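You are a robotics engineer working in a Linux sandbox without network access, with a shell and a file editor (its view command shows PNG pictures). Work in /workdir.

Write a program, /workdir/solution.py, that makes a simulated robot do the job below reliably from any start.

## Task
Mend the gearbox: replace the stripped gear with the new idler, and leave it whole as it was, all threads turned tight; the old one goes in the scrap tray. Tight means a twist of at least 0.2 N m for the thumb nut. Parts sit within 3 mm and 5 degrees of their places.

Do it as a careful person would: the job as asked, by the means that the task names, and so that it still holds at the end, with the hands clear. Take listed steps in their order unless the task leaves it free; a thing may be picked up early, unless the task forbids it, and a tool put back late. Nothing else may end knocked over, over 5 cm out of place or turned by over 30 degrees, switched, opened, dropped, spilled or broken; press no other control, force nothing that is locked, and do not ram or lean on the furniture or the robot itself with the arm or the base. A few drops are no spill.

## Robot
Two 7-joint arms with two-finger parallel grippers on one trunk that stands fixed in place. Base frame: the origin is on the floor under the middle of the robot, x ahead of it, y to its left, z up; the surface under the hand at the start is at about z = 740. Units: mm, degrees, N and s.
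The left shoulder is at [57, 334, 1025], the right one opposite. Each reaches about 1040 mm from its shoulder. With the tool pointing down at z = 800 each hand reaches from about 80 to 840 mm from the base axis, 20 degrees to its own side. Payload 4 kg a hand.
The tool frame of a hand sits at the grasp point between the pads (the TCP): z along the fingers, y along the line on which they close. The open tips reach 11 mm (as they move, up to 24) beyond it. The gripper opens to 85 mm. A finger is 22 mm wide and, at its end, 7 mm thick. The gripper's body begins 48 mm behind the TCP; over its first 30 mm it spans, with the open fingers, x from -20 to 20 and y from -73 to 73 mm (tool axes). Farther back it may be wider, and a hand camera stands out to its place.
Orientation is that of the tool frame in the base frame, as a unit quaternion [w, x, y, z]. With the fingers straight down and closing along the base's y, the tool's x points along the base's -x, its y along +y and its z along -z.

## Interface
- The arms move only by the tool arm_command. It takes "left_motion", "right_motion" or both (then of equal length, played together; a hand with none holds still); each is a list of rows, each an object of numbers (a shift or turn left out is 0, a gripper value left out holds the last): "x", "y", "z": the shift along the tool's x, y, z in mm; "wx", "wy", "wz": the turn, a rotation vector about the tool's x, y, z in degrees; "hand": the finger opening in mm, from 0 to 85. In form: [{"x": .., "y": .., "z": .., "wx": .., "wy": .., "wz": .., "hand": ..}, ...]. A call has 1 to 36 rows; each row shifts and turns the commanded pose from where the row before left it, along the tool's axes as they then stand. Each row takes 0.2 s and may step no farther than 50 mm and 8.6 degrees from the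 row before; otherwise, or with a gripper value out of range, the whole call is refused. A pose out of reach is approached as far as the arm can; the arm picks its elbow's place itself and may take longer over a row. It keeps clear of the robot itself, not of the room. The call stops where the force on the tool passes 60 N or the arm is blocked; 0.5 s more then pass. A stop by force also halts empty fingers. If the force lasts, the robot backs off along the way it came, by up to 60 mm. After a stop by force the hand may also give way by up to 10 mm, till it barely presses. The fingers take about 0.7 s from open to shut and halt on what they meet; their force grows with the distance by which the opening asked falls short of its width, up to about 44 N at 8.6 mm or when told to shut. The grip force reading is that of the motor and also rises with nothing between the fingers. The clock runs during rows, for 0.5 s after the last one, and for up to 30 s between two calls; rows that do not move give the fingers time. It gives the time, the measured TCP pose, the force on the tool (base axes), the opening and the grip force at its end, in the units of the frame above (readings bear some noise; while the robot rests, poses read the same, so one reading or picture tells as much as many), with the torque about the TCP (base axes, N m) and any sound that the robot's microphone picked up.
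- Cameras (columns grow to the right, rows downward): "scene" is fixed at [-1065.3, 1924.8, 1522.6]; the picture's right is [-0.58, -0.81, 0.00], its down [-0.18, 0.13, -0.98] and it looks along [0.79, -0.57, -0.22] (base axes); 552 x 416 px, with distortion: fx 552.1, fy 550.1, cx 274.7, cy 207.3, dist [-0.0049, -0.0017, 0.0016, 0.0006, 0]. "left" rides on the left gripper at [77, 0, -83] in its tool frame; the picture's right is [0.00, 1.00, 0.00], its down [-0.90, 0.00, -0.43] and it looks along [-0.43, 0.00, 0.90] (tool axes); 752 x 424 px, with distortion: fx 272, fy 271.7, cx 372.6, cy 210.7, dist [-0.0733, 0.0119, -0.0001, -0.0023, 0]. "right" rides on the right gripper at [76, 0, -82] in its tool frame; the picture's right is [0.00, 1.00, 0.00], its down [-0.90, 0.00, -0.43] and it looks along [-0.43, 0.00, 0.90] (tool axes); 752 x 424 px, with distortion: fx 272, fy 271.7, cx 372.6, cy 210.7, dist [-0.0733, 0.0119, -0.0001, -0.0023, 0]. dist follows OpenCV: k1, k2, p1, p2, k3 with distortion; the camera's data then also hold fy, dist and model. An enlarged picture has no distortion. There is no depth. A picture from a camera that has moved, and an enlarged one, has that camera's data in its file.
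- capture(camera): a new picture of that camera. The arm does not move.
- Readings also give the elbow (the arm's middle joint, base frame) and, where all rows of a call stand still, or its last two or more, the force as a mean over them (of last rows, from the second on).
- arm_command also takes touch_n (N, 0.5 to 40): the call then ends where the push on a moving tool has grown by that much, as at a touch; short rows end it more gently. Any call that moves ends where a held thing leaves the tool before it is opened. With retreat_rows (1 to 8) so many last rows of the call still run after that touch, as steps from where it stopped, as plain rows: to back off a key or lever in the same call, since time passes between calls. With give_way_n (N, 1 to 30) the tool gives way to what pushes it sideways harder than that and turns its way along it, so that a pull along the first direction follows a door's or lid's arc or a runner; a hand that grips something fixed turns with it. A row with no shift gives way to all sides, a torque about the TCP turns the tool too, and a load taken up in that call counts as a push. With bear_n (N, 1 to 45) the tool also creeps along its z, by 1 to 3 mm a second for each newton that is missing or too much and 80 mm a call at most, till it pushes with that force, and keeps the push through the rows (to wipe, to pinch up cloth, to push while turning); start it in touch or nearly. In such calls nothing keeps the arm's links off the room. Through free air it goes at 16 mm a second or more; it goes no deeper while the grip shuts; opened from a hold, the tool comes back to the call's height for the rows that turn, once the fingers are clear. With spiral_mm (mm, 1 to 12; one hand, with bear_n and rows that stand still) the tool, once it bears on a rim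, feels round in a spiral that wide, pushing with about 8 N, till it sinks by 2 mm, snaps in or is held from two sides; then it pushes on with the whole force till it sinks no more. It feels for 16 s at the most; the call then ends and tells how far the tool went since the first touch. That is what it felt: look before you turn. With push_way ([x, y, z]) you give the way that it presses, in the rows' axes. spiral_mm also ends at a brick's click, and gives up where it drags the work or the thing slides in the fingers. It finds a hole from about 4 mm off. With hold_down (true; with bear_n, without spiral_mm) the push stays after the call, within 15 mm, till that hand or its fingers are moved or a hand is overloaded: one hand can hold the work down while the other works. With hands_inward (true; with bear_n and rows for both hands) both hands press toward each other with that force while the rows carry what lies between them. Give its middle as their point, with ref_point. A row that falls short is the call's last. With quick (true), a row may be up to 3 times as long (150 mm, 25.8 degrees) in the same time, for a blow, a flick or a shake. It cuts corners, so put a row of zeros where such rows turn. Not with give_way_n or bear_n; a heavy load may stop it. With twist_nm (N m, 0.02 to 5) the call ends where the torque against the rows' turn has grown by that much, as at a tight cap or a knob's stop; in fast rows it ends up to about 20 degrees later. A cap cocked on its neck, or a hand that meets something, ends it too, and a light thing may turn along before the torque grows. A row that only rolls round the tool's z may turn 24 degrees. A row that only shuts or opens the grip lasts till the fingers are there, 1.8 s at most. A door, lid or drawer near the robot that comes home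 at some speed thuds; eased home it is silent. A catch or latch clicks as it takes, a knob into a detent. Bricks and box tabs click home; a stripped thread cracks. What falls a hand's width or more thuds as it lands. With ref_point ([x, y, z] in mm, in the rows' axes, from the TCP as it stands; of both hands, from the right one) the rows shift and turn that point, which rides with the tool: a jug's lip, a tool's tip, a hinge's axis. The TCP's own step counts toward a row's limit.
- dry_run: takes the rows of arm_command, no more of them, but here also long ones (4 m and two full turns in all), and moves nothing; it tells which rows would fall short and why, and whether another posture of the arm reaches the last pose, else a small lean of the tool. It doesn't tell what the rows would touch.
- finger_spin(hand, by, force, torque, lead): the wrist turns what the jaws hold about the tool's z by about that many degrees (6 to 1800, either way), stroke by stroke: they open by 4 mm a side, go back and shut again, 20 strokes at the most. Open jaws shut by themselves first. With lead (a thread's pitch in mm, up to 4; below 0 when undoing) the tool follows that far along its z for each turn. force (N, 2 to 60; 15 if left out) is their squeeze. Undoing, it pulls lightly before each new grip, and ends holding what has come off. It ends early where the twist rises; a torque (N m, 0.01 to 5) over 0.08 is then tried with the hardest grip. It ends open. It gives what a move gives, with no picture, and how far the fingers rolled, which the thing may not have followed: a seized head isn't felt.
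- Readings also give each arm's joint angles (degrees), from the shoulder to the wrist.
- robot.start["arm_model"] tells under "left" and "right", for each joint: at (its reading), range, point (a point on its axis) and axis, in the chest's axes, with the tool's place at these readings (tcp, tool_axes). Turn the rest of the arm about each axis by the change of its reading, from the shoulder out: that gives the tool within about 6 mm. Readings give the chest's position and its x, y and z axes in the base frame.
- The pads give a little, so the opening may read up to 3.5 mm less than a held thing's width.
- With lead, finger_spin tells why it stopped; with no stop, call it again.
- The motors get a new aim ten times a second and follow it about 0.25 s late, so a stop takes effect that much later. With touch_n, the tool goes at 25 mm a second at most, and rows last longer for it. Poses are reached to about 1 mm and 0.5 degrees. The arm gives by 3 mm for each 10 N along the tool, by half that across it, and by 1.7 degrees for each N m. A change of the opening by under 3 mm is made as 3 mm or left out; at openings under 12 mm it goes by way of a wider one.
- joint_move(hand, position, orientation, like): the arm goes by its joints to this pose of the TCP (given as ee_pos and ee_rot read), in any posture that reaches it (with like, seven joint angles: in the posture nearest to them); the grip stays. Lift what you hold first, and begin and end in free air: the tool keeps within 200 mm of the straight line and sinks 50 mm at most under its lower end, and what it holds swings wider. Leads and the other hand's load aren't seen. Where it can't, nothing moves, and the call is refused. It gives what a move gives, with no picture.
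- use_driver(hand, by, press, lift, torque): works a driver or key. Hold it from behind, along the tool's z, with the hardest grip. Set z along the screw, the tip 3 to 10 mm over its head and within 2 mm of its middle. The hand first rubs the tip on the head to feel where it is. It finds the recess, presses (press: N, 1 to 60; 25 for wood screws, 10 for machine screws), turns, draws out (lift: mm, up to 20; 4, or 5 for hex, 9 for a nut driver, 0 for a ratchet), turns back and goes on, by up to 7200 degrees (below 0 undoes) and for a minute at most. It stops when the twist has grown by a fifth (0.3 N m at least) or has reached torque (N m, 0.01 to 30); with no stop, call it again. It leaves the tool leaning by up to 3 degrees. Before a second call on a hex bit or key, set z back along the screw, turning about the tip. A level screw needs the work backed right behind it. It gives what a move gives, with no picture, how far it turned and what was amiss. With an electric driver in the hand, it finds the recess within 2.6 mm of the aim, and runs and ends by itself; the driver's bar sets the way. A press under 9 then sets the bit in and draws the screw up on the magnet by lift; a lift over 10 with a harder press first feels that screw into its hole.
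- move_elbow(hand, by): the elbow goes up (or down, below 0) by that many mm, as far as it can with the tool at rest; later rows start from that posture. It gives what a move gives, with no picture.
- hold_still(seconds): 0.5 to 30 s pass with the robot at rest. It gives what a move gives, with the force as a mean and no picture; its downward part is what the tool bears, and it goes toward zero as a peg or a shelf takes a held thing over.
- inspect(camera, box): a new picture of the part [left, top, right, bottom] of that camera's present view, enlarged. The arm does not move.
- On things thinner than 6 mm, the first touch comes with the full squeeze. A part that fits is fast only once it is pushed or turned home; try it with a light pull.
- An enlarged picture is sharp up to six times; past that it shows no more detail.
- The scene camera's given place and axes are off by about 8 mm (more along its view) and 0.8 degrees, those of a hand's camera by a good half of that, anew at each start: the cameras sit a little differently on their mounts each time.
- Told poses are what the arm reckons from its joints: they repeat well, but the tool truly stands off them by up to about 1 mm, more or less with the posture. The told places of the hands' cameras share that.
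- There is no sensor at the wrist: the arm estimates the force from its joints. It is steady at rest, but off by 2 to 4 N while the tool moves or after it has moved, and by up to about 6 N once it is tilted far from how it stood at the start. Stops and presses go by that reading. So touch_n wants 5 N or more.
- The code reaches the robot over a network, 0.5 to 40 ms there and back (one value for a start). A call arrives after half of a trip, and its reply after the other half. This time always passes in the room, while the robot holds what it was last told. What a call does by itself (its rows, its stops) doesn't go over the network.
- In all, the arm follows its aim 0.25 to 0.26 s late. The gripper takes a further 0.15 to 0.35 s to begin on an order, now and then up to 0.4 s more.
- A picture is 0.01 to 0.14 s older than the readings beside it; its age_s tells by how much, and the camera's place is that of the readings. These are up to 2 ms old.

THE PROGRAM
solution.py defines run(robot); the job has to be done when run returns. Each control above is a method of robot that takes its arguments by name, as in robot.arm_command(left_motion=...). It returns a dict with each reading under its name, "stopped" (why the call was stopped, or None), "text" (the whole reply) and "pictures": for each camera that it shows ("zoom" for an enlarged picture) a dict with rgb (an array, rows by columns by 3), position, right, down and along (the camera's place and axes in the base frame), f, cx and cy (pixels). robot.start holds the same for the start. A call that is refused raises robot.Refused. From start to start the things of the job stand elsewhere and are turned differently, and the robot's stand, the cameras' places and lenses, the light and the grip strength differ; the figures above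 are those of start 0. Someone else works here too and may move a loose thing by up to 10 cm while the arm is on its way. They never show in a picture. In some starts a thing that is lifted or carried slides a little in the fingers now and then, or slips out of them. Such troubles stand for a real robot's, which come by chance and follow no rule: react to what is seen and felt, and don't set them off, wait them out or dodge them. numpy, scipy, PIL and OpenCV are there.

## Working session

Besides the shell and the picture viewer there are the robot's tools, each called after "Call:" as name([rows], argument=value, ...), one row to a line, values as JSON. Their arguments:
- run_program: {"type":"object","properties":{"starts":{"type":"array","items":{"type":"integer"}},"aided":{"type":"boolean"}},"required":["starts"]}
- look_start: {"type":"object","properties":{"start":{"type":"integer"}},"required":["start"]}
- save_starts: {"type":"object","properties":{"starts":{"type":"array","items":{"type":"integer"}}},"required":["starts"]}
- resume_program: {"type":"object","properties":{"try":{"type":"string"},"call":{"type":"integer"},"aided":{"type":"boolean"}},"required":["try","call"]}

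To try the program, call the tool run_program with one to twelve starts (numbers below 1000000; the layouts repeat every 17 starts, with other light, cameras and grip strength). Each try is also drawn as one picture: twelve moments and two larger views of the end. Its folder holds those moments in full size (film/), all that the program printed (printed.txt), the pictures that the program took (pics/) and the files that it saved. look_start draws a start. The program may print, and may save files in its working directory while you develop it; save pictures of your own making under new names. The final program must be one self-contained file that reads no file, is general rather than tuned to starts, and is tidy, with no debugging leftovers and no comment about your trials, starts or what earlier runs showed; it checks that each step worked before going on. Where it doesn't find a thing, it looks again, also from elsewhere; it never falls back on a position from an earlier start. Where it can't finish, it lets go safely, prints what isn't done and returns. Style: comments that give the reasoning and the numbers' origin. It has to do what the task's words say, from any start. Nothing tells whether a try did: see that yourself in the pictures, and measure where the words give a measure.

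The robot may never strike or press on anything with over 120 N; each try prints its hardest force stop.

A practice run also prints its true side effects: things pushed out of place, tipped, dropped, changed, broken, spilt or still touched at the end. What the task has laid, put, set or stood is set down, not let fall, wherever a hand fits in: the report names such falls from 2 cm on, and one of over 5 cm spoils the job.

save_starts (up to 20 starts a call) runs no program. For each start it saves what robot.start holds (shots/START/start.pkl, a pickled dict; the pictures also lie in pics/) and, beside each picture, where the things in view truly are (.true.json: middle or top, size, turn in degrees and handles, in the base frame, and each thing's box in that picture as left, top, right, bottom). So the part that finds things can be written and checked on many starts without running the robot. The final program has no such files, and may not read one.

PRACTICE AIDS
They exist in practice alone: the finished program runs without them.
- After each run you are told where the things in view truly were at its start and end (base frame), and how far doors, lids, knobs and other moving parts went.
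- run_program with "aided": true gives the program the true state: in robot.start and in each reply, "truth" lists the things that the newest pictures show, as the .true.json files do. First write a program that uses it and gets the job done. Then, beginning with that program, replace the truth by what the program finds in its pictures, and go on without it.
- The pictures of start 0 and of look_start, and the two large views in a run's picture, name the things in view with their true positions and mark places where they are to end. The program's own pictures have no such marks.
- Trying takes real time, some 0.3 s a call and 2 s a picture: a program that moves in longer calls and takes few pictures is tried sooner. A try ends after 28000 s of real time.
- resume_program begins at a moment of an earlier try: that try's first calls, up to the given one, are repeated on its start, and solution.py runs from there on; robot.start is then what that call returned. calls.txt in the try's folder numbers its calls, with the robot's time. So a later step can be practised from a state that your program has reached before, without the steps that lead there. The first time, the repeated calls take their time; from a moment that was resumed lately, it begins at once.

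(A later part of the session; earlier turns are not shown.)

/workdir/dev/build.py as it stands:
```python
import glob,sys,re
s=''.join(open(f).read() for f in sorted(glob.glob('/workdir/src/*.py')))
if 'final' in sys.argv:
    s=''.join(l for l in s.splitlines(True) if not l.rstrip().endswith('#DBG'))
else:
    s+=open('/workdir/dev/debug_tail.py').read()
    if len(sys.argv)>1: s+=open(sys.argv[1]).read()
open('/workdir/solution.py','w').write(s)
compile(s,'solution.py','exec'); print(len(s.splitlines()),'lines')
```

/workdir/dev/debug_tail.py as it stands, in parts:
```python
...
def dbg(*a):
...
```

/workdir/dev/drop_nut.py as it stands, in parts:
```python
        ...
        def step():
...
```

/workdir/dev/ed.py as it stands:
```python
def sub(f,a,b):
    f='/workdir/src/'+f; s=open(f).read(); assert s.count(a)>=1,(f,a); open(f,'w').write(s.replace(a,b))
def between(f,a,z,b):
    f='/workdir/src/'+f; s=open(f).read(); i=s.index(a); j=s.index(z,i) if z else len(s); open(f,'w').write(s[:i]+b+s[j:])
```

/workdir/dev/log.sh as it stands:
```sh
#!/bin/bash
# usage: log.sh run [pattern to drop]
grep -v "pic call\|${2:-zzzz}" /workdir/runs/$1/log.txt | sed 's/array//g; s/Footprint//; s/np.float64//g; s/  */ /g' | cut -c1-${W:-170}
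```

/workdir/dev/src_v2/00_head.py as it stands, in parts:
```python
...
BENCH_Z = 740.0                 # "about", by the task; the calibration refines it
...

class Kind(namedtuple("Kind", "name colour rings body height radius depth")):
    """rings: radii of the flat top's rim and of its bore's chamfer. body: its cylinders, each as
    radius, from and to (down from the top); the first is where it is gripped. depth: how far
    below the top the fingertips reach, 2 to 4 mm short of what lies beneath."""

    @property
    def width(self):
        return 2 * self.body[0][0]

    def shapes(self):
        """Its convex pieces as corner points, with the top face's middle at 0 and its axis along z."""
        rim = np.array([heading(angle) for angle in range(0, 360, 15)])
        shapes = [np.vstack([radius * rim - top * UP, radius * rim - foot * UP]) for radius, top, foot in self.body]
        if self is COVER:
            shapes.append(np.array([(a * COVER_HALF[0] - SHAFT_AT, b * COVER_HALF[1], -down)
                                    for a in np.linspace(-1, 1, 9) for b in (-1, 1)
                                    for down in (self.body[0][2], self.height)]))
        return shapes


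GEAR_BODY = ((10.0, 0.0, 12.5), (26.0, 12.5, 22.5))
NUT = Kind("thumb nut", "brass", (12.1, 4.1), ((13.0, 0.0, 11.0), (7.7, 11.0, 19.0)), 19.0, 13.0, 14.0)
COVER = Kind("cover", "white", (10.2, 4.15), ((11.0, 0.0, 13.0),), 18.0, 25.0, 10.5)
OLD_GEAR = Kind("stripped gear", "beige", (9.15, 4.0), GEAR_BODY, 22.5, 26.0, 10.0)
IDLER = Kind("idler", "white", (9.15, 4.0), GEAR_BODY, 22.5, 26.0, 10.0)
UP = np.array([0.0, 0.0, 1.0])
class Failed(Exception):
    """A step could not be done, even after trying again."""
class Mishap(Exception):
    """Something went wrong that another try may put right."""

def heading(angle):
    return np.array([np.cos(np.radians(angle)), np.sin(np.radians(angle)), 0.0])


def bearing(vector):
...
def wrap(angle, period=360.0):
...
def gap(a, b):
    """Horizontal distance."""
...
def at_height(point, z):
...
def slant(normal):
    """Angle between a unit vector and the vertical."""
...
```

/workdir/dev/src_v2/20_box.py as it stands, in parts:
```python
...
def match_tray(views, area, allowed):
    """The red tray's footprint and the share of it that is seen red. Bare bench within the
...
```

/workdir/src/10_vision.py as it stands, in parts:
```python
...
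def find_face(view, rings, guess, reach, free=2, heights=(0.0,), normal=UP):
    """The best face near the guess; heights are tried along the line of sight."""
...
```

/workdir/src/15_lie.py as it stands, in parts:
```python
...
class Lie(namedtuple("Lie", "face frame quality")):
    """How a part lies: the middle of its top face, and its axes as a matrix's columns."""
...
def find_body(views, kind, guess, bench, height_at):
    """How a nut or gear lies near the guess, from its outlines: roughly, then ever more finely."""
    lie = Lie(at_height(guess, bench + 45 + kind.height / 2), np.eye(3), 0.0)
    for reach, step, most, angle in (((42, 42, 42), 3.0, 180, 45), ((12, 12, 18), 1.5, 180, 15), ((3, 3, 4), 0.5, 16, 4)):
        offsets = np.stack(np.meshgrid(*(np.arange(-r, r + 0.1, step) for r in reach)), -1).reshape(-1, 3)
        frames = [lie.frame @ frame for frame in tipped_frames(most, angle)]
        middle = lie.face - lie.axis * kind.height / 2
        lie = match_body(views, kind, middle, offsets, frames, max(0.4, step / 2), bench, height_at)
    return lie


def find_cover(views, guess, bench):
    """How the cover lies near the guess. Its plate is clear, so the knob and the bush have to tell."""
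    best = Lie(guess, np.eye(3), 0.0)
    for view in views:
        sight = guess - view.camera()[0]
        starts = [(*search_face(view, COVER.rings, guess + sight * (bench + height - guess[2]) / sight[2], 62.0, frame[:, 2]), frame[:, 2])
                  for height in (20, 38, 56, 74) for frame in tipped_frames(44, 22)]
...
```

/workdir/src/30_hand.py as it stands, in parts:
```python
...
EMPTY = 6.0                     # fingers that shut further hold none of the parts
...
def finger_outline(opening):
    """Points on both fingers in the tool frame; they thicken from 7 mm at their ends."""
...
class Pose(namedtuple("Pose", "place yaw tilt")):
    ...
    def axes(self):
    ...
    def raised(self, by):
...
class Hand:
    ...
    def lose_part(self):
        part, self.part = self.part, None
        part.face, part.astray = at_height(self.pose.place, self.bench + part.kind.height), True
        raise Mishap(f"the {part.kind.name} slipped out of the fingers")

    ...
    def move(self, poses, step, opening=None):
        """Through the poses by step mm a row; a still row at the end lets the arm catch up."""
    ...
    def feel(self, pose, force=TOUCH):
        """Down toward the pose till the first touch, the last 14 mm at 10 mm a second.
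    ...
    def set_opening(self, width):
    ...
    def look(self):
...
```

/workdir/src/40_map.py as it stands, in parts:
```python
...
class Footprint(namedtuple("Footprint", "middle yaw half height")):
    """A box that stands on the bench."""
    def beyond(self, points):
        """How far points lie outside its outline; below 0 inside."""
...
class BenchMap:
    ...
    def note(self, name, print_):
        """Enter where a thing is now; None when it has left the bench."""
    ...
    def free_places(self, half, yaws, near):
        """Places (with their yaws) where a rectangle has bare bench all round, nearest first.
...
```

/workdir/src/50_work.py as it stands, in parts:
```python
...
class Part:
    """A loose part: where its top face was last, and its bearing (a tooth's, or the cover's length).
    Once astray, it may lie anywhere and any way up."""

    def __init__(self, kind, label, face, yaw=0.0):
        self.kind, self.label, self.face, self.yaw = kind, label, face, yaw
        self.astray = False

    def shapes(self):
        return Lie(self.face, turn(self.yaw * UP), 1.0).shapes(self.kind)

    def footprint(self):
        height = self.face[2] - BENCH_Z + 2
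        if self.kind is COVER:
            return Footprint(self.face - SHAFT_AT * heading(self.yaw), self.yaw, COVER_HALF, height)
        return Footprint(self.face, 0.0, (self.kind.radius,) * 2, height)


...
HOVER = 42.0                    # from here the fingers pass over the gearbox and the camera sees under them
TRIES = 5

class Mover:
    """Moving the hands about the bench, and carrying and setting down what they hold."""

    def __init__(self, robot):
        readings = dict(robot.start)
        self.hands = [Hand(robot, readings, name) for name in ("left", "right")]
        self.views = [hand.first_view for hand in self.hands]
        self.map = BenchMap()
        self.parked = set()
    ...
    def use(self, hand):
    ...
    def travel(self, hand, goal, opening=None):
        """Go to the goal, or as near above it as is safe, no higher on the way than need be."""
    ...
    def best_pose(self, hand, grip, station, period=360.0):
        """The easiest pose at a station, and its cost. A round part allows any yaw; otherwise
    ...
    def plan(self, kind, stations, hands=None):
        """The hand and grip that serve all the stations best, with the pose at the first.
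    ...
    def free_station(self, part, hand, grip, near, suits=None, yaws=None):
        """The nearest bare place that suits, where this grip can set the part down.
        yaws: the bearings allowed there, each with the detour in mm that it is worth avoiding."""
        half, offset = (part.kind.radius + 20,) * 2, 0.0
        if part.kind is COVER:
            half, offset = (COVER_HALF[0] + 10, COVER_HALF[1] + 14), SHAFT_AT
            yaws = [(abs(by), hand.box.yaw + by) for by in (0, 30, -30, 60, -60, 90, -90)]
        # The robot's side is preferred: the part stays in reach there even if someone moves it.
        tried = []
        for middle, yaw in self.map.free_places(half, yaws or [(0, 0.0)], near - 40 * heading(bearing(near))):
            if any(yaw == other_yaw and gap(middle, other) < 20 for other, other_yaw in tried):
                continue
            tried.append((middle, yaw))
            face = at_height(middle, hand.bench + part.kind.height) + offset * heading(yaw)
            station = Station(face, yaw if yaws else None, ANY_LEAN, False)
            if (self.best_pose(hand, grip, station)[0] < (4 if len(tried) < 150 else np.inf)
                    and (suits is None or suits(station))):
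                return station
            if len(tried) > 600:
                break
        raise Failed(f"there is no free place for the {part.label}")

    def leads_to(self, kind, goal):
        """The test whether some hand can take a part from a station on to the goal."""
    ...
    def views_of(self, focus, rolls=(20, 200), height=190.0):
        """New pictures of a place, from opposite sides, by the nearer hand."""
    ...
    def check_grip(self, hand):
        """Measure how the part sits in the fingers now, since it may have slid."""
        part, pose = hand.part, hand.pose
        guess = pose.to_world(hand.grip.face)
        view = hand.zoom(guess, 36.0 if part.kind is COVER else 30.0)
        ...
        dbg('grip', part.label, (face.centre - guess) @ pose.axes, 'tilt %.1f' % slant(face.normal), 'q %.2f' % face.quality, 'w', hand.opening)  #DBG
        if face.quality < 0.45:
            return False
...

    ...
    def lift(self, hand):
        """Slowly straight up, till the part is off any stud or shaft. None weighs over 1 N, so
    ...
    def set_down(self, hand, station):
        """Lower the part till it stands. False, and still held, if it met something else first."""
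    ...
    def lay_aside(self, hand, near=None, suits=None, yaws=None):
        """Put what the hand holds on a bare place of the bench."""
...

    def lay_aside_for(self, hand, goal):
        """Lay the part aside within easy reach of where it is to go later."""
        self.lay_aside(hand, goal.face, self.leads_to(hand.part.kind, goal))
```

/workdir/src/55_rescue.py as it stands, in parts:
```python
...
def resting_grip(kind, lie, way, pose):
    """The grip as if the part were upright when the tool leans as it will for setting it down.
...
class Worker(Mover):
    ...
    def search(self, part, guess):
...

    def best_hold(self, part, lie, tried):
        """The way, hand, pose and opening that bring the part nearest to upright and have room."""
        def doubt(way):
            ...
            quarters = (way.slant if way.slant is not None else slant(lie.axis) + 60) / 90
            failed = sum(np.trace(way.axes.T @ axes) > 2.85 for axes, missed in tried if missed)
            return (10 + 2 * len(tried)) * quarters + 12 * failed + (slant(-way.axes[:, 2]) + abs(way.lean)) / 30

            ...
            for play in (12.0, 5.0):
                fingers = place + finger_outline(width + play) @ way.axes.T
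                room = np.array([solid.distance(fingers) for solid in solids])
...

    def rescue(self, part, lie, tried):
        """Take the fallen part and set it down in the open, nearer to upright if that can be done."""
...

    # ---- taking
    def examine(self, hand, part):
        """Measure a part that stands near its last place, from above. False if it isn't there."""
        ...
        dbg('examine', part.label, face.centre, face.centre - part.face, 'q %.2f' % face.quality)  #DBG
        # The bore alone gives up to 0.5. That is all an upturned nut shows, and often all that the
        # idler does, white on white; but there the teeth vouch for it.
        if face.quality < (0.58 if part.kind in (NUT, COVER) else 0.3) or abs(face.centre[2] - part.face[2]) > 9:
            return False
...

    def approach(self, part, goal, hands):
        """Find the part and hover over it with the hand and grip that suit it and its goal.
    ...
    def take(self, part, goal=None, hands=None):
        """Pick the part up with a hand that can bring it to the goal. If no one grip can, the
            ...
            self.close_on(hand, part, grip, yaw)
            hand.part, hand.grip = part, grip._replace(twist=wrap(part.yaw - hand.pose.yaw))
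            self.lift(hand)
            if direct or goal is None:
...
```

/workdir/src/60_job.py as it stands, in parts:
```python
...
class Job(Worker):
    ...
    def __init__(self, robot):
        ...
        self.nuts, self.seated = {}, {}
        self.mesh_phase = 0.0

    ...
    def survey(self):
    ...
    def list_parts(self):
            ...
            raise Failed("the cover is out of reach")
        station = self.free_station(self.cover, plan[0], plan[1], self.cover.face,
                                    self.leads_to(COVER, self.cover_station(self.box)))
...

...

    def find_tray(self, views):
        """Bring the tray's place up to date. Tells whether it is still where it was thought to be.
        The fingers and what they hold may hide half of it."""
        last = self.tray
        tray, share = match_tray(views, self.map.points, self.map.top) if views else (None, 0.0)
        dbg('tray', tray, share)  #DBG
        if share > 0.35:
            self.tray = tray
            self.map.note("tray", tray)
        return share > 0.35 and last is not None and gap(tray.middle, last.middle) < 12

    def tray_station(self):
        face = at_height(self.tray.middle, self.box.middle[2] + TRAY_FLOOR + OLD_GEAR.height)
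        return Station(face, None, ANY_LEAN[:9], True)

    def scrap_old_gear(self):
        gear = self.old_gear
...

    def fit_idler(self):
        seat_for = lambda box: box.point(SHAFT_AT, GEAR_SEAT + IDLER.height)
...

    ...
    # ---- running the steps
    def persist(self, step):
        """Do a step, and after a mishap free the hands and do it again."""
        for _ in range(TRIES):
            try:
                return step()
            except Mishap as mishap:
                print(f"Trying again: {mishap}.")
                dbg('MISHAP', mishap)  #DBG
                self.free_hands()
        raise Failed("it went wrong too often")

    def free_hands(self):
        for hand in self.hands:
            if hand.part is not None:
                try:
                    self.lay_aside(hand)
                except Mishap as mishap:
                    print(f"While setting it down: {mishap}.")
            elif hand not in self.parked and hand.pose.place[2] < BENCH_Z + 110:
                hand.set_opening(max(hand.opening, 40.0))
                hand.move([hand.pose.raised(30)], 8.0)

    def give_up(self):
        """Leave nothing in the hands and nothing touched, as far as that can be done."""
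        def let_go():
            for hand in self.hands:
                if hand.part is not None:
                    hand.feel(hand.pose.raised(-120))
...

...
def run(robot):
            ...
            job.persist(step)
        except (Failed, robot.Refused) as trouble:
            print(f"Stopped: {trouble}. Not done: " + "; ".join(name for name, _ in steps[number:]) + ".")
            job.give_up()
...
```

View /tmp/a.png

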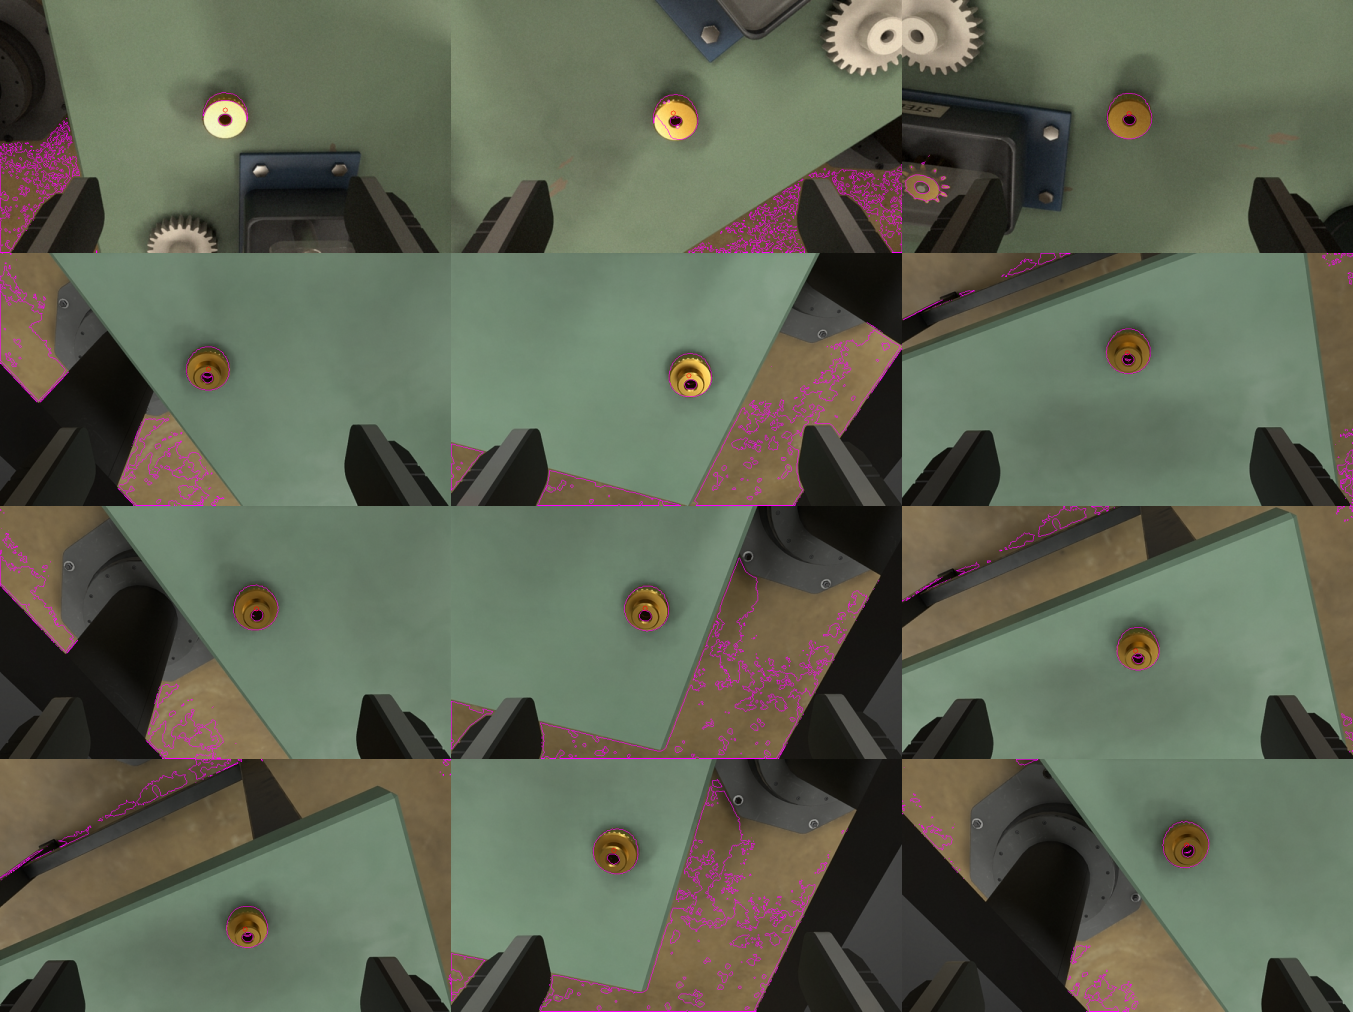

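```bash
cd /workdir && cat > /tmp/e.py <<'E'
exec(open('/workdir/dev/ed.py').read())
sub('00_head.py','"name colour rings body height radius depth"','"name colour rings clear body height radius depth"')
sub('00_head.py','''    """rings: radii of the flat top's rim and of its bore's chamfer. body: its cylinders, each as
    radius, from and to (down from the top); the first is where it is gripped. depth: how far
    below the top the fingertips reach, 2 to 4 mm short of what lies beneath."""''',
'''    """rings: radii of the flat top's rim and of its bore's chamfer. clear: the share of them that
    shows when it is upright. Any bore gives 0.5, and an upturned nut 0.65; a gear's rim is faint,
    white on white, but its teeth vouch for it. body: its cylinders, each as radius, from and to
    (down from the top); the first is where it is gripped. depth: how far below the top the
    fingertips reach, 2 to 4 mm short of what lies beneath."""''')
sub('00_head.py','(12.1, 4.1), ((','(12.1, 4.1), 0.7, ((')
sub('00_head.py','(10.2, 4.15), ((','(10.2, 4.15), 0.58, ((')
sub('00_head.py','(9.15, 4.0), GEAR','(9.15, 4.0), 0.3, GEAR')
sub('00_head.py','''def heading(angle):''','''class Slip(Mishap):
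    """A part left the fingers."""


def heading(angle):''')
sub('30_hand.py','raise Mishap(f"the {part.kind.name} slipped','raise Slip(f"the {part.kind.name} slipped')
sub('30_hand.py','''        part.face, part.astray = at_height(self.pose.place, self.bench + part.kind.height), True
''','''        part.face, part.astray, part.holds = at_height(self.pose.place, self.bench + part.kind.height), True, []
''')
sub('55_rescue.py','''        # The bore alone gives up to 0.5. That is all an upturned nut shows, and often all that the
        # idler does, white on white; but there the teeth vouch for it.
        if face.quality < (0.58 if part.kind in (NUT, COVER) else 0.3) or''','''        if face.quality < part.kind.clear or''')
sub('50_work.py','if face.quality < 0.45:','if face.quality < max(part.kind.clear, 0.45):')
sub('15_lie.py','''max(0.4, step / 2), bench, height_at)
    return lie
''','''max(0.4, step / 2), bench, height_at)
    if kind is NUT and lie.quality > 0.3:
        # Its foot lies in the dark, so the top face tells more surely whether it is upright.
        top = lie.face + (UP - lie.axis) * kind.height / 2
        faces = [find_face(view, kind.rings, top, 6.0, 3) for view in views]
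        if np.median([face.quality for face in faces]) > 0.8:
            centre = np.mean([face.centre for face in faces if face.quality > 0.8], 0)
            return Lie(centre, np.eye(3), lie.quality)
    return lie
''')
sub('50_work.py','''    Once astray, it may lie anywhere and any way up."""''','''    Once astray, it may lie anywhere and any way up; holds lists how it has been tried since."""''')
sub('50_work.py','        self.astray = False\n','        self.astray, self.holds = False, []\n')
sub('50_work.py','''        # The robot's side is preferred: the part stays in reach there even if someone moves it.
        tried = []
        for middle, yaw in self.map.free_places(half, yaws or [(0, 0.0)], near - 40 * heading(bearing(near))):''','''        tried = []
        for middle, yaw in self.map.free_places(half, yaws or [(0, 0.0)], near):''')
between('50_work.py','    def lay_aside_for','\n\n# ----' if False else None,'''    def lay_aside_for(self, hand, goal):
        """Lay the part aside within easy reach of where it is to go later."""
        self.lay_aside(hand, toward_robot(goal.face), self.leads_to(hand.part.kind, goal))


''')
sub('50_work.py','''class Mover:''','''def toward_robot(place):
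    """On the robot's side of a place, a part stays in reach even if someone moves it."""
    return place - 40 * heading(bearing(place))


class Mover:''')
sub('60_job.py','plan[0], plan[1], self.cover.face,','plan[0], plan[1], toward_robot(self.cover.face),')
sub('55_rescue.py','def best_hold(self, part, lie, tried):','def best_hold(self, part, lie):')
sub('55_rescue.py','for axes, missed in tried if missed)','for axes, missed in part.holds if missed)')
sub('55_rescue.py','(10 + 2 * len(tried))','(10 + 2 * len(part.holds))')
sub('55_rescue.py','fingers = place + finger_outline(width + play) @ way.axes.T','fingers = place + np.vstack([finger_outline(width), finger_outline(width + play)]) @ way.axes.T')
between('55_rescue.py','    def rescue(self','    # ---- taking','''    def rescue(self, part, lie):
        """Take the fallen part and set it down in the open, nearer to upright if that can be done."""
        body = np.vstack(lie.shapes(part.kind))
        middle, half = (body.max(0) + body.min(0)) / 2, np.ptp(body, axis=0)[:2] / 2
        heap = Footprint(middle, 0.0, half, body[:, 2].max() - BENCH_Z)
        self.map.survey(self.views, {**self.map.things, part.label: heap})
        self.map.note(part.label, None)
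        way, hand, pose, opening = self.best_hold(part, lie)
        part.holds.append((way.axes, True))
        self.map.note(part.label, heap)
        self.use(hand)
        before = pose._replace(place=pose.place - 18 * pose.axes[:, 2])
        self.travel(hand, before.raised(15), opening)
        touched = hand.feel(before) or hand.feel(pose)
        arrived = np.linalg.norm(hand.pose.place - pose.place) < 3.5
        if arrived:
            hand.set_opening(0)
        dbg('rescue', part.label, 'touched', touched, hand.pose.place - pose.place, 'w', hand.opening)  #DBG
        if not arrived or hand.opening < EMPTY:
            hand.set_opening(opening)
            hand.move([before, before.raised(15)] if arrived else [hand.pose.raised(30)], 8.0)
            return
        hand.part, hand.grip = part, resting_grip(part.kind, lie, way, hand.pose)
        self.lift(hand)
        if 45 < (slant(lie.axis) if way.slant is None else way.slant) < 135:
            yaws = [(abs(by) / 3, hand.pose.yaw + hand.grip.twist + by) for by in range(-180, 180, 30)]
            self.lay_aside(hand, middle, self.can_be_righted, yaws)
        else:
            self.lay_aside(hand, middle)
        part.astray, part.holds[-1] = way.slant != 0, (way.axes, False)

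    def recover(self, part, seat=None, insist=False):
        """Find a part that is astray and see that it stands upright, on the bench or over the seat.
        With insist it is set down anew even if it seems to stand well."""
        guess = None
        while part.astray:
            if len(part.holds) > 12:
                raise Failed(f"the {part.label} couldn't be stood upright")
            lie = self.search(part, guess)
            part.face, part.yaw = lie.face, bearing(lie.frame[:, 0])
            standing = at_height(lie.face, self.hands[0].bench + part.kind.height)
            if slant(lie.axis) < 15 and seat is not None and gap(lie.face, seat) < 4 and abs(lie.face[2] - seat[2]) < 10:
                part.face, part.astray = at_height(seat, lie.face[2]), False
            elif slant(lie.axis) < 15 and abs(lie.face[2] - standing[2]) < 3 and not insist:
                part.face, part.astray = standing, False
            else:
                self.rescue(part, lie)
                guess, insist = part.face, False

''')
sub('55_rescue.py','''            hand.part, hand.grip = part, grip._replace(twist=wrap(part.yaw - hand.pose.yaw))
''','''            hand.part, hand.grip, part.holds = part, grip._replace(twist=wrap(part.yaw - hand.pose.yaw)), []
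''')
between('60_job.py','    def find_tray','    def tray_station','''    def find_tray(self, views):
        """Bring the tray's place up to date. Tells whether it is still where it was thought to be.
        The fingers and what they hold may hide half of it."""
        last = self.tray
        tray, share = match_tray(views, self.map.points, self.map.top) if views else (None, 0.0)
        dbg('tray', tray, share)  #DBG
        if share < 0.35:
            self.tray = None
            raise Mishap("the scrap tray is not to be seen")
        self.tray = tray
        self.map.note("tray", tray)
        return last is not None and gap(tray.middle, last.middle) < 12

''')
between('60_job.py','    def scrap_old_gear','    def fit_idler','''    def is_in_tray(self, part):
        return self.tray is not None and self.tray.beyond(part.face) < -10

    def scrap_old_gear(self):
        gear = self.old_gear
        if self.tray is None:
            self.find_tray(self.views_of(self.box.middle, (20, 110, 200), 300.0))
        if self.mesh_phase is None:
            # Its teeth show how the new gear's have to stand to mesh with both neighbours.
            self.approach(gear, self.tray_station(), None)
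            self.mesh_phase = gear.yaw
        hand = self.take(gear, self.tray_station())
        for _ in range(TRIES):
            pose = self.best_pose(hand, hand.grip, self.tray_station())[1]
            if pose is None:
                break
            self.travel(hand, pose.raised(40))
            if self.find_tray([hand.look()]) and self.set_down(hand, self.tray_station()):
                hand.move([pose.raised(HOVER)._replace(yaw=hand.pose.yaw)], 10.0, 60.0)
                self.find_tray([hand.look()])
                if self.examine(hand, gear) and self.is_in_tray(gear):
                    return
                break
        raise Mishap("the stripped gear isn't in the tray")

''')
sub('60_job.py','self.mesh_phase = 0.0','self.mesh_phase = None')
between('60_job.py','    def persist','    def give_up','''    def persist(self, step):
        """Do a step, and after a mishap free the hands and do it again. A slip is nobody's
        mistake and is less likely to recur the same way, so it counts for less."""
        setbacks = 0.0
        while setbacks < TRIES:
            try:
                return step()
            except Mishap as mishap:
                print(f"Trying again: {mishap}.")
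                dbg('MISHAP', mishap)  #DBG
                setbacks += 0.25 if isinstance(mishap, Slip) else 1.0
                self.free_hands()
        raise Failed("it went wrong too often")

    def free_hands(self):
        for hand in self.hands:
            if hand.part is not None:
                try:
                    self.lay_aside(hand)
                except Mishap as mishap:
                    print(f"While setting it down: {mishap}.")
            if hand.part is None and hand.pose.place[2] < BENCH_Z + 110:
                if hand.opening > EMPTY:
                    hand.set_opening(max(hand.opening, self.LOOSE_OPENING))
                hand.move([hand.pose.raised(30)], 8.0)

''')
sub('60_job.py','''        except (Failed, robot.Refused) as trouble:
''','''        except Exception as trouble:    # whatever it is, the hands must be left safe
            dbg(traceback.format_exc())  #DBG
''')
E
python3 /tmp/e.py && python3 dev/build.py dev/drop_nut.py && python3 /tmp/l2.py | sed -n 8,11p
```

```text
2109 lines
017_start20 4 slant 176 q 0.90   [0.62 0.59 0.51] 1.1s
017_start21 0 slant 0 q 0.68 [-1. -1.  2.] 0 [0.97 0.99 0.99] 1.1s
017_start21 1 slant 63 q 0.90 [ 0. -1.  1.] 58 [0.24 0.5  0.44] 1.1s
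017_start21 2 slant 176 q 0.88   [0.59 0.59 0.5 ] 1.1s
```

```bash
cd /workdir && python3 - <<'E'
exec(open('/workdir/dev/ed.py').read())
sub('60_job.py','hand.move([pose.raised(HOVER)._replace(yaw=hand.pose.yaw)], 10.0, 60.0)','hand.move([hand.pose.raised(20)], 10.0, 60.0)')
E
python3 dev/build.py dev/drop_nut.py
```

```text
2109 lines
```

Call:
run_program(starts=[18,19,20,21,22,25], aided=true)

```text
start 18: the program ran to its end; ended at 1014 s after 465 calls; force stops 0; side effects: none; picture: runs/018_start18/film.png
truly, at the start (base frame, mm): output gear middle [630.0, -72.0, 778.0], turned -90.0 degrees; idler middle [724.0, 111.0, 751.0], turned -145.0 degrees; gearbox cover middle [630.0, -35.0, 799.0], turned -90.0 degrees; thumb nut middle [630.0, 49.0, 805.0], turned -90.0 degrees; thumb nut middle [630.0, -119.0, 805.0], turned -90.0 degrees; stripped gear middle [630.0, -21.0, 778.0], turned -83.0 degrees; steer scrap top [640.0, -255.0, 744.0], turned -90.0 degrees; drive shoe middle [570.0, 335.0, 759.0], turned -90.0 degrees; sampler barrel middle [655.0, 305.0, 780.0], turned -90.0 degrees; scrap tray middle [640.0, -255.0, 752.0], turned -90.0 degrees
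truly, at the end (base frame, mm): 
ok 0; ok 1; Trying again: the thumb nut slipped out of the fingers.
ok 1; Trying again: the thumb nut slipped out of the fingers.
ok 1; Trying again: the thumb nut slipped out of the fingers.
ok 2; ok 3; FAILED the thumb nut 2 couldn't be stood upright
time 1014.1 calls 465 cpu 52

start 19: the program ran to its end; ended at 593 s after 269 calls; force stops 0; side effects: none; picture: runs/018_start19/film.png
truly, at the start (base frame, mm): output gear middle [630.0, 28.0, 778.0], turned -90.0 degrees; idler middle [545.0, 8.0, 751.0], turned -57.0 degrees; gearbox cover middle [630.0, 65.0, 799.0], turned -90.0 degrees; thumb nut middle [630.0, 149.0, 805.0], turned -90.0 degrees; thumb nut middle [630.0, -19.0, 805.0], turned -90.0 degrees; stripped gear middle [630.0, 78.0, 778.0], turned -83.0 degrees; steer scrap top [640.0, -155.0, 744.0], turned -90.0 degrees; leaflet middle [796.0, 142.0, 873.0], turned -87.0 degrees; sampler barrel middle [655.0, 405.0, 780.0], turned -90.0 degrees; drive shoe middle [570.0, 435.0, 759.0], turned -90.0 degrees; scrap tray middle [640.0, -155.0, 752.0], turned -90.0 degrees
truly, at the end (base frame, mm): output gear middle [630.0, 28.0, 778.0], turned -90.0 degrees; idler middle [541.0, 17.0, 751.0], turned -58.0 degrees; gearbox cover middle [630.0, 65.0, 799.0], turned -90.0 degrees; thumb nut middle [630.0, 149.0, 805.0], turned -90.0 degrees; thumb nut middle [553.0, -103.0, 749.0], turned 129.0 degrees; stripped gear middle [630.0, 78.0, 778.0], turned -83.0 degrees; steer scrap top [640.0, -157.0, 744.0], turned -90.0 degrees; scrap tray middle [640.0, -157.0, 752.0], turned -90.0 degrees; leaflet middle [796.0, 142.0, 873.0], turned -87.0 degrees; drive shoe middle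 [570.0, 435.0, 759.0], turned -90.0 degrees; sampler barrel middle [655.0, 405.0, 780.0], turned -90.0 degrees
ok 0; ok 1; ok 2; ok 3; ok 4; time 592.8 calls 269 cpu 25

start 20: the program ran to its end; ended at 869 s after 383 calls; force stops 0; side effects: none; picture: runs/018_start20/film.png
truly, at the start (base frame, mm): output gear middle [680.0, 28.0, 778.0], turned -90.0 degrees; idler middle [584.0, 131.0, 751.0], turned -134.0 degrees; gearbox cover middle [680.0, 65.0, 799.0], turned -90.0 degrees; thumb nut middle [680.0, 149.0, 805.0], turned -90.0 degrees; thumb nut middle [680.0, -19.0, 805.0], turned -90.0 degrees; stripped gear middle [680.0, 78.0, 778.0], turned -83.0 degrees; steer scrap top [690.0, -155.0, 744.0], turned -90.0 degrees; scrap tray middle [690.0, -155.0, 752.0], turned -90.0 degrees; drive shoe middle [620.0, 435.0, 759.0], turned -90.0 degrees
truly, at the end (base frame, mm): output gear middle [680.0, 28.0, 778.0], turned -90.0 degrees; idler middle [584.0, 131.0, 751.0], turned -134.0 degrees; gearbox cover middle [680.0, 65.0, 799.0], turned -90.0 degrees; thumb nut middle [636.0, 244.0, 749.0], turned -152.0 degrees; thumb nut middle [680.0, -19.0, 805.0], turned -90.0 degrees; stripped gear middle [680.0, 78.0, 778.0], turned -83.0 degrees; steer scrap top [690.0, -155.0, 744.0], turned -90.0 degrees; sampler barrel middle [705.0, 405.0, 780.0], turned -90.0 degrees; drive shoe middle [620.0, 435.0, 759.0], turned -90.0 degrees; leaflet middle [906.0, 87.0, 873.0], turned -97.0 degrees; scrap tray middle [690.0, -155.0, 752.0], turned -90.0 degrees
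ok 0; ok 1; ok 2; ok 3; Trying again: the thumb nut slipped out of the fingers.
ok 4; time 869.0 calls 383 cpu 40

start 21: the program ran to its end; ended at 406 s after 168 calls; force stops 0; side effects: none; picture: runs/018_start21/film.png
truly, at the start (base frame, mm): output gear middle [680.0, 28.0, 778.0], turned -90.0 degrees; idler middle [598.0, 110.0, 751.0], turned 61.0 degrees; gearbox cover middle [680.0, 65.0, 799.0], turned -90.0 degrees; thumb nut middle [680.0, 149.0, 805.0], turned -90.0 degrees; thumb nut middle [680.0, -19.0, 805.0], turned -90.0 degrees; stripped gear middle [680.0, 78.0, 778.0], turned -83.0 degrees; steer scrap top [690.0, -155.0, 744.0], turned -90.0 degrees; scrap tray middle [690.0, -155.0, 752.0], turned -90.0 degrees
truly, at the end (base frame, mm): output gear middle [680.0, 28.0, 778.0], turned -90.0 degrees; idler middle [598.0, 110.0, 751.0], turned 61.0 degrees; gearbox cover middle [680.0, 65.0, 799.0], turned -90.0 degrees; thumb nut middle [680.0, -19.0, 805.0], turned -90.0 degrees; stripped gear middle [680.0, 78.0, 778.0], turned -83.0 degrees; steer scrap top [690.0, -155.0, 744.0], turned -90.0 degrees; drive shoe middle [620.0, 435.0, 759.0], turned -90.0 degrees; sampler barrel middle [705.0, 405.0, 780.0], turned -90.0 degrees
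ok 0; ok 1; Trying again: the left arm didn't get where it was going (None).
FAILED the thumb nut 1 is nowhere to be found
time 406.2 calls 168 cpu 21

start 22: the program ran to its end; ended at 728 s after 324 calls; force stops 0; side effects: none; picture: runs/018_start22/film.png
truly, at the start (base frame, mm): output gear middle [630.0, -72.0, 778.0], turned -90.0 degrees; idler middle [725.0, -50.0, 751.0], turned 11.0 degrees; gearbox cover middle [630.0, -35.0, 799.0], turned -90.0 degrees; thumb nut middle [630.0, 49.0, 805.0], turned -90.0 degrees; thumb nut middle [630.0, -119.0, 805.0], turned -90.0 degrees; stripped gear middle [630.0, -22.0, 778.0], turned -83.0 degrees; steer scrap top [640.0, -255.0, 744.0], turned -90.0 degrees; drive shoe middle [570.0, 335.0, 759.0], turned -90.0 degrees; sampler barrel middle [655.0, 305.0, 780.0], turned -90.0 degrees; scrap tray middle [640.0, -255.0, 752.0], turned -90.0 degrees
truly, at the end (base frame, mm): output gear middle [630.0, -72.0, 778.0], turned -90.0 degrees; idler middle [725.0, -50.0, 751.0], turned 11.0 degrees; gearbox cover middle [630.0, -35.0, 799.0], turned -90.0 degrees; thumb nut middle [592.0, 181.0, 753.0], turned -69.0 degrees; thumb nut middle [630.0, -119.0, 805.0], turned -90.0 degrees; stripped gear middle [630.0, -22.0, 778.0], turned -83.0 degrees; steer scrap top [640.0, -255.0, 744.0], turned -90.0 degrees; drive shoe middle [570.0, 335.0, 759.0], turned -90.0 degrees; sampler barrel middle [655.0, 305.0, 780.0], turned -90.0 degrees
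ok 0; ok 1; FAILED the thumb nut 1 couldn't be stood upright
time 727.7 calls 324 cpu 36

start 25: the program ran to its end; ended at 624 s after 278 calls; force stops 2, the hardest at 100 N; side effects: none; picture: runs/018_start25/film.png
truly, at the start (base frame, mm): output gear middle [578.0, 70.0, 778.0], turned 180.0 degrees; idler middle [837.0, 10.0, 751.0], turned 63.0 degrees; gearbox cover middle [615.0, 70.0, 799.0], turned 180.0 degrees; thumb nut middle [699.0, 70.0, 805.0], turned -180.0 degrees; thumb nut middle [531.0, 70.0, 805.0], turned -180.0 degrees; stripped gear middle [629.0, 70.0, 778.0], turned -173.0 degrees; steer scrap top [611.0, -28.0, 744.0], turned -167.0 degrees; leaflet middle [624.0, -260.0, 873.0], turned 178.0 degrees; scrap tray middle [611.0, -28.0, 752.0], turned -167.0 degrees
truly, at the end (base frame, mm): output gear middle [578.0, 70.0, 778.0], turned 180.0 degrees; idler middle [837.0, 10.0, 751.0], turned 63.0 degrees; gearbox cover middle [615.0, 70.0, 799.0], turned 180.0 degrees; thumb nut middle [699.0, 70.0, 805.0], turned -180.0 degrees; thumb nut middle [407.0, 112.0, 749.0], turned -54.0 degrees; scrap tray middle [633.0, -15.0, 752.0], turned 180.0 degrees; leaflet middle [623.0, -235.0, 873.0], turned 162.0 degrees
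ok 0; ok 1; Trying again: the thumb nut slipped out of the fingers.
ok 2; Trying again: the right arm didn't get where it was going (stopped in row 8 (right hand): the force on the tool passed its limit at 60 N (the readings are from after the stop); the commanded pose is now the measured one).
Trying again: the right arm didn't get where it was going (stopped in row 10 (right hand): the force on the tool passed its limit at 100 N (the readings are from after the stop); the commanded pose is now the measured one).
ok 3; ok 4; time 624.1 calls 278 cpu 26
```

```bash
cd /workdir && W=200 dev/log.sh 018_start25 "calibr\|stroke\|gearbox\|^ *[0-9]* tray\|^ *[0-9]* idler" | awk '/RECOVERED 2/{f=1} f' | head -48
```

```text
 368 RECOVERED 2
 370 travel left [463.31 64.17 830.47] yaw -15 [0. 0. 0.] top 804 stretch 501 bend 46 [ 59. 69. 115.] off 0.7 
 372 DROPPED at [413.7 60.4 833.5]
 374 travel left [456.62 46.88 930. ] yaw -16 [ 0. -0. 0.] top 774 stretch 537 bend 61 [ 50. 80. 120.] off 0.6 
 379 travel left [370.78 73.92 930. ] yaw 160 [ 0. -0. 0.] top 799 stretch 460 bend 55 [ 16. 57. -35.] off 0.9 
 379 candidates thumb nut 2 [(0.75, ([399., -37.])), (0.53, ([399., -35.]))]
 382 travel left [ 420. 500. 1070.] yaw 55 [0. 0. 0.] top 799 stretch 534 bend 79 [ 40. 94. 110.] off 1.6 
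 384 call 166 ['stops so far: 1, the hardest at 60 N', 'stopped in row 8 (right hand): the force on the tool passed its limit at 60 N (the readings are from after the stop); the commanded pose is now 
 384 travel right [384.7 -42.47 855. ] yaw 21 [0. 0. 0.] top 976 stretch 460 bend 44 [ 22. 65. 130.] off 284.2 stopped in row 8 (right hand): the force on the tool passed its limit at 60 N (the readin
 384 MISHAP the right arm didn't get where it was going (stopped in row 8 (right hand): the force on the tool passed its limit at 60 N (the readings are from after the stop); the commanded pose is now
 386 call 167 ['stops so far: 1, the hardest at 60 N']
 386 travel right [ 420. -500. 1070.] yaw -55 [0. 0. 0.] top 980 stretch 534 bend 79 [ 17. 82. 134.] off 2.0 
 390 call 168 ['stops so far: 1, the hardest at 60 N']
 390 travel left [456.62 46.88 930. ] yaw -16 [ 0. -0. 0.] top 799 stretch 537 bend 61 [ 54. 83. 117.] off 0.4 
 395 call 170 ['stops so far: 1, the hardest at 60 N']
 395 travel left [370.78 73.92 930. ] yaw 160 [ 0. -0. 0.] top 799 stretch 460 bend 55 [ 19. 57. -38.] off 0.6 
 395 candidates thumb nut 2 [(0.76, ([399., -37.])), (0.54, ([399., -37.])), (0.21, ([ 471., -160.])), (0.08, ([ 471., -160.]))]
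 398 call 172 ['stops so far: 1, the hardest at 60 N']
 398 travel left [ 420. 500. 1070.] yaw 55 [0. 0. 0.] top 799 stretch 534 bend 79 [ 36. 91. 114.] off 1.3 
 401 call 173 ['stops so far: 2, the hardest at 100 N', 'stopped in row 10 (right hand): the force on the tool passed its limit at 100 N (the readings are from after the stop); the commanded pose is n
 401 travel right [384.7 -42.47 855. ] yaw 21 [0. 0. 0.] top 976 stretch 460 bend 44 [ 22. 58. 132.] off 219.7 stopped in row 10 (right hand): the force on the tool passed its limit at 100 N (the read
 401 MISHAP the right arm didn't get where it was going (stopped in row 10 (right hand): the force on the tool passed its limit at 100 N (the readings are from after the stop); the commanded pose is n
 403 call 174 ['stops so far: 2, the hardest at 100 N']
 403 travel right [ 420. -500. 1070.] yaw -55 [0. 0. 0.] top 1002 stretch 534 bend 79 [ 18. 83. 132.] off 8.3 
 406 call 175 ['stops so far: 2, the hardest at 100 N']
 406 travel left [456.62 46.88 930. ] yaw -16 [ 0. -0. 0.] top 799 stretch 537 bend 61 [ 51. 81. 119.] off 1.1 
 412 call 177 ['stops so far: 2, the hardest at 100 N']
 412 travel left [370.78 73.92 930. ] yaw 160 [ 0. -0. 0.] top 799 stretch 460 bend 55 [ 17. 57. -37.] off 0.7 
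 412 candidates thumb nut 2 [(0.75, ([399., -37.])), (0.53, ([399., -35.])), (0.18, ([481., -80.])), (0.14, ([481., -80.]))]
 415 call 179 ['stops so far: 2, the hardest at 100 N']
 415 travel left [ 420. 500. 1070.] yaw 55 [0. 0. 0.] top 799 stretch 534 bend 79 [ 36. 92. 114.] off 2.1 
 419 call 180 ['stops so far: 2, the hardest at 100 N']
 419 travel right [384.7 -42.47 855. ] yaw 21 [0. 0. 0.] top 977 stretch 460 bend 44 [ 44. 57. 119.] off 2.0 
 423 call 182 ['stops so far: 2, the hardest at 100 N']
 423 travel right [403.59 -22.92 855. ] yaw -109 [0. 0. 0.] top 774 stretch 486 bend 47 [17. 49. 15.] off 1.0 
 427 call 184 ['stops so far: 2, the hardest at 100 N']
 427 travel right [406.42 -49.96 855. ] yaw -239 [0. 0. 0.] top 774 stretch 471 bend 46 [-10. 47. -89.] off 1.0 
 427 LIE 4 thumb nut 2 [399.2 -42.6 749.8] slant 176 az 120 q 0.85 
 427 hold cost 12.9 right handle 0 to 90 lean 30 from yaw -240 [ 0. 56. 0.] open 38.0 covered 9.4
 431 call 186 ['stops so far: 2, the hardest at 100 N']
 431 travel right [385.01 -18.03 788.31] yaw -240 [ 0. 56. 0.] top 796 stretch 577 bend 72 [ 14. 73. -132.] off 1.4 
 433 call 187 ['stops so far: 2, the hardest at 100 N']
 435 call 188 ['stops so far: 2, the hardest at 100 N']
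 436 call 189 ['stops so far: 2, the hardest at 100 N']
 436 rescue thumb nut 2 touched False [-0.67 0.05 -0.14] w 26.0
 438 call 190 ['stops so far: 2, the hardest at 100 N']
 442 call 191 ['stops so far: 2, the hardest at 100 N']
 442 travel right [406.29 -50.47 781.24] yaw -210 [ 0. -30. 0.] top 784 stretch 526 bend 56 [ -9. 57. -50.] off 1.0 
```

```bash
cd /workdir && W=200 dev/log.sh 018_start21 "calibr\|stroke\|gearbox\|^ *[0-9]* tray\|^ *[0-9]* idler" | awk '/RECOVERED 1/{f=1} f' | head -32; echo; W=170 dev/log.sh 018_start22 "calibr\|stroke\|gearbox\|^ *[0-9]* tray\|^ *[0-9]* idler\|travel" | awk '/RECOVERED 1/{f=1} f' | head -30
```

```text
 247 RECOVERED 1
 250 travel left [687.72 154.8 853.01] yaw 60 [0. 0. 0.] top 853 stretch 670 bend 73 [ -2. 72. 106.] off 0.5 
 252 call 104 ['heard: thud, thud, thud']
 252 DROPPED at [664.8 199.1 856.1]
 254 call 105 ['heard: thud']
 254 travel left [709.42 204.96 930. ] yaw 9 [ 0. -0. 0.] top 848 stretch 699 bend 86 [ 8. 86. 157.] off 0.4 
 260 travel left [620.18 193.24 930. ] yaw 186 [ 0. -0. 0.] top 848 stretch 619 bend 71 [-20. 74. -6.] off 0.5 
 260 candidates thumb nut 1 [(0.15, ([677., -1.])), (0.06, ([677., -1.]))]
 262 travel left [676.49 16.18 855. ] yaw 252 [0. 0. 0.] top 848 stretch 710 bend 83 [-35. 86. -87.] off 0.9 
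 266 travel left [666.18 -3.16 855. ] yaw 122 [0. 0. 0.] top 848 stretch 710 bend 83 [-19. 84. 36.] off 0.3 
 270 travel left [662.46 1.28 855. ] yaw -8 [0. 0. 0.] top 848 stretch 705 bend 81 [ -0. 81. 160.] off 1.1 
 270 LIE 1 thumb nut 1 [676.3 24.6 806.4] slant 107 az 128 q -0.02 | err [-4. 44. 1.] tilt 0
 273 travel left [ 632.75 101.78 1040. ] yaw -2 [ 0. -0. 0.] top 848 stretch 700 bend 96 [ -1. 97. 161.] off 1.2 
 278 travel left [ 634.69 67.41 1040. ] yaw 175 [ 0. -0. 0.] top 848 stretch 714 bend 100 [-24. 101. -12.] off 1.2 
 278 candidates thumb nut 1 [(-0.08, ([677., 24.])), (-0.62, ([965., 209.])), (-0.85, ([965., 209.])), (-0.97, ([945., 134.])), (-1.05, ([945., 134.]))]
 281 travel left [681.57 38.48 855. ] yaw 253 [0. 0. 0.] top 848 stretch 705 bend 81 [-35. 85. -86.] off 0.8 
 285 travel left [676.52 16.23 855. ] yaw 123 [0. 0. 0.] top 848 stretch 710 bend 83 [-19. 83. 36.] off 0.7 
 289 travel left [662.4 25.81 855. ] yaw -7 [0. 0. 0.] top 848 stretch 693 bend 78 [ -0. 78. 160.] off 0.9 
 289 LIE 2 thumb nut 1 [676.8 34.1 800.4] slant 103 az 114 q -0.02 | err [-3. 53. -5.] tilt 0
 292 travel left [746.21 235.18 855. ] yaw 12 [0. 0. 0.] top 848 stretch 710 bend 83 [ -2. 83. 161.] off 1.5 
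 299 travel left [745.97 233.54 945. ] yaw 142 [0. 0. 0.] top 972 stretch 733 bend 100 [-126. 115. 37.] off 0.4 
 300 call 129 ['left hand out of reach, approached as far as the arm can: row 2 (row 2: joint 4 at its end (1 is at the shoulder); short by 31.0 mm and 0.0 degrees)']
 316 travel left [748.21 250.26 972. ] yaw 272 [0. 0. 0.] top 972 stretch 742 bend 110 [ -6. 109. -98.] off 1.8 
 316 LIE 3 thumb nut 1 [1014.3 159.1 821.9] slant 139 az 176 q -0.01 | err [334. 178. 17.] tilt 0
 319 call 133 ['left hand out of reach, approached as far as the arm can: row 1 (row 1: joint 4 at its end (1 is at the shoulder); short by 4.0 mm and 0.0 degrees)']
 319 travel left [738.65 192.13 960.34] yaw 267 [0. 0. 0.] top 972 stretch 738 bend 108 [ -6. 109. -99.] off 49.1 
 319 MISHAP the left arm didn't get where it was going (None)
 326 travel left [709.42 204.96 930. ] yaw 9 [ 0. -0. 0.] top 971 stretch 699 bend 86 [ 22. 88. 152.] off 0.7 
 331 travel left [620.18 193.24 930. ] yaw 186 [ 0. -0. 0.] top 848 stretch 619 bend 71 [ -7. 71. -15.] off 0.9 
 331 candidates thumb nut 1 [(0.13, ([687., -1.])), (0.07, ([677., -1.]))]
 333 travel left [678.51 20.14 855. ] yaw 252 [0. 0. 0.] top 848 stretch 710 bend 83 [-20. 84. -92.] off 0.5 
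 337 travel left [668.45 0.98 855. ] yaw 122 [0. 0. 0.] top 848 stretch 710 bend 83 [-2. 83. 30.] off 1.1 

 290 RECOVERED 1
 295 DROPPED at [642.9 21.7 856.1]
 302 candidates thumb nut 1 [(0.71, ([598., 147.])), (0.49, ([598., 144.])), (0.26, ([640., -91.])), (0.2, ([640., -91.]))]
 313 LIE 2 thumb nut 1 [600.9 152.2 748.1] slant 180 az -135 q 0.71 
 313 hold cost 17.0 right handle 0 to 90 lean -50 from yaw -15 [ 0. -40. 0.] open 38.0 covered 4.2
 329 rescue thumb nut 1 touched False [ 0.12 -0.11 -0.07] w 26.0
 341 set down thumb nut 1 [576. 184. 759.79] above -1.2 True
 361 LIE 3 thumb nut 1 [576.6 186.8 752.6] slant 90 az -14 q 0.76 | err [-0. -0. -0.] tilt 90
 361 hold cost 12.2 left handle 0 to 90 lean 0 from yaw -14 [-0. 0.48 0. ] open 37.8 covered 11.0
 376 rescue thumb nut 1 touched False [-0.11 0.19 -0.08] w 25.5
 380 set down thumb nut 1 [588. 184. 758.59] above -0.1 True
 392 LIE 4 thumb nut 1 [587.2 186.8 751.6] slant 97 az 18 q 0.65 | err [-1. -0. -1.] tilt 90
 392 hold cost 14.2 left handle 0 to 90 lean 0 from yaw 18 [0. 6.52 0. ] open 37.9 covered 11.0
 407 rescue thumb nut 1 touched False [0.15 0.02 0.25] w 25.5
 411 set down thumb nut 1 [588. 184. 758.59] above -1.1 True
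 423 LIE 5 thumb nut 1 [590.4 179.4 752.1] slant 97 az 18 q 0.67 | err [-1. -1. -1.] tilt 90
 423 hold cost 16.2 left handle 0 to 90 lean 0 from yaw 18 [0. 7.48 0. ] open 37.9 covered 11.0
 438 rescue thumb nut 1 touched False [0.33 0.35 0.15] w 25.5
 442 set down thumb nut 1 [588. 184. 758.59] above -0.8 True
 454 LIE 6 thumb nut 1 [587. 192.8 751.6] slant 97 az 18 q 0.66 | err [-1. -0. -1.] tilt 90
 454 hold cost 18.2 left handle 0 to 90 lean 0 from yaw 18 [0. 6.52 0. ] open 37.9 covered 11.0
 468 rescue thumb nut 1 touched False [-0.49 0.79 0.55] w 25.5
 472 set down thumb nut 1 [588. 184. 758.59] above -1.0 True
 485 LIE 7 thumb nut 1 [589.1 186. 752.1] slant 97 az 18 q 0.64 | err [ 0. -0. -1.] tilt 90
 485 hold cost 20.2 left handle 0 to 90 lean 0 from yaw 18 [0. 6.52 0. ] open 37.9 covered 11.0
 499 rescue thumb nut 1 touched False [0.45 0.19 0.45] w 25.5
 504 set down thumb nut 1 [588. 184. 758.59] above -0.7 True
 516 LIE 8 thumb nut 1 [588.2 186.3 751.6] slant 97 az 18 q 0.64 | err [-1. -1. -1.] tilt 90
 516 hold cost 22.2 left handle 0 to 90 lean 0 from yaw 18 [0. 6.52 0. ] open 37.9 covered 11.0
 530 rescue thumb nut 1 touched False [ 0.59 -1.14 0.65] w 26.0
```

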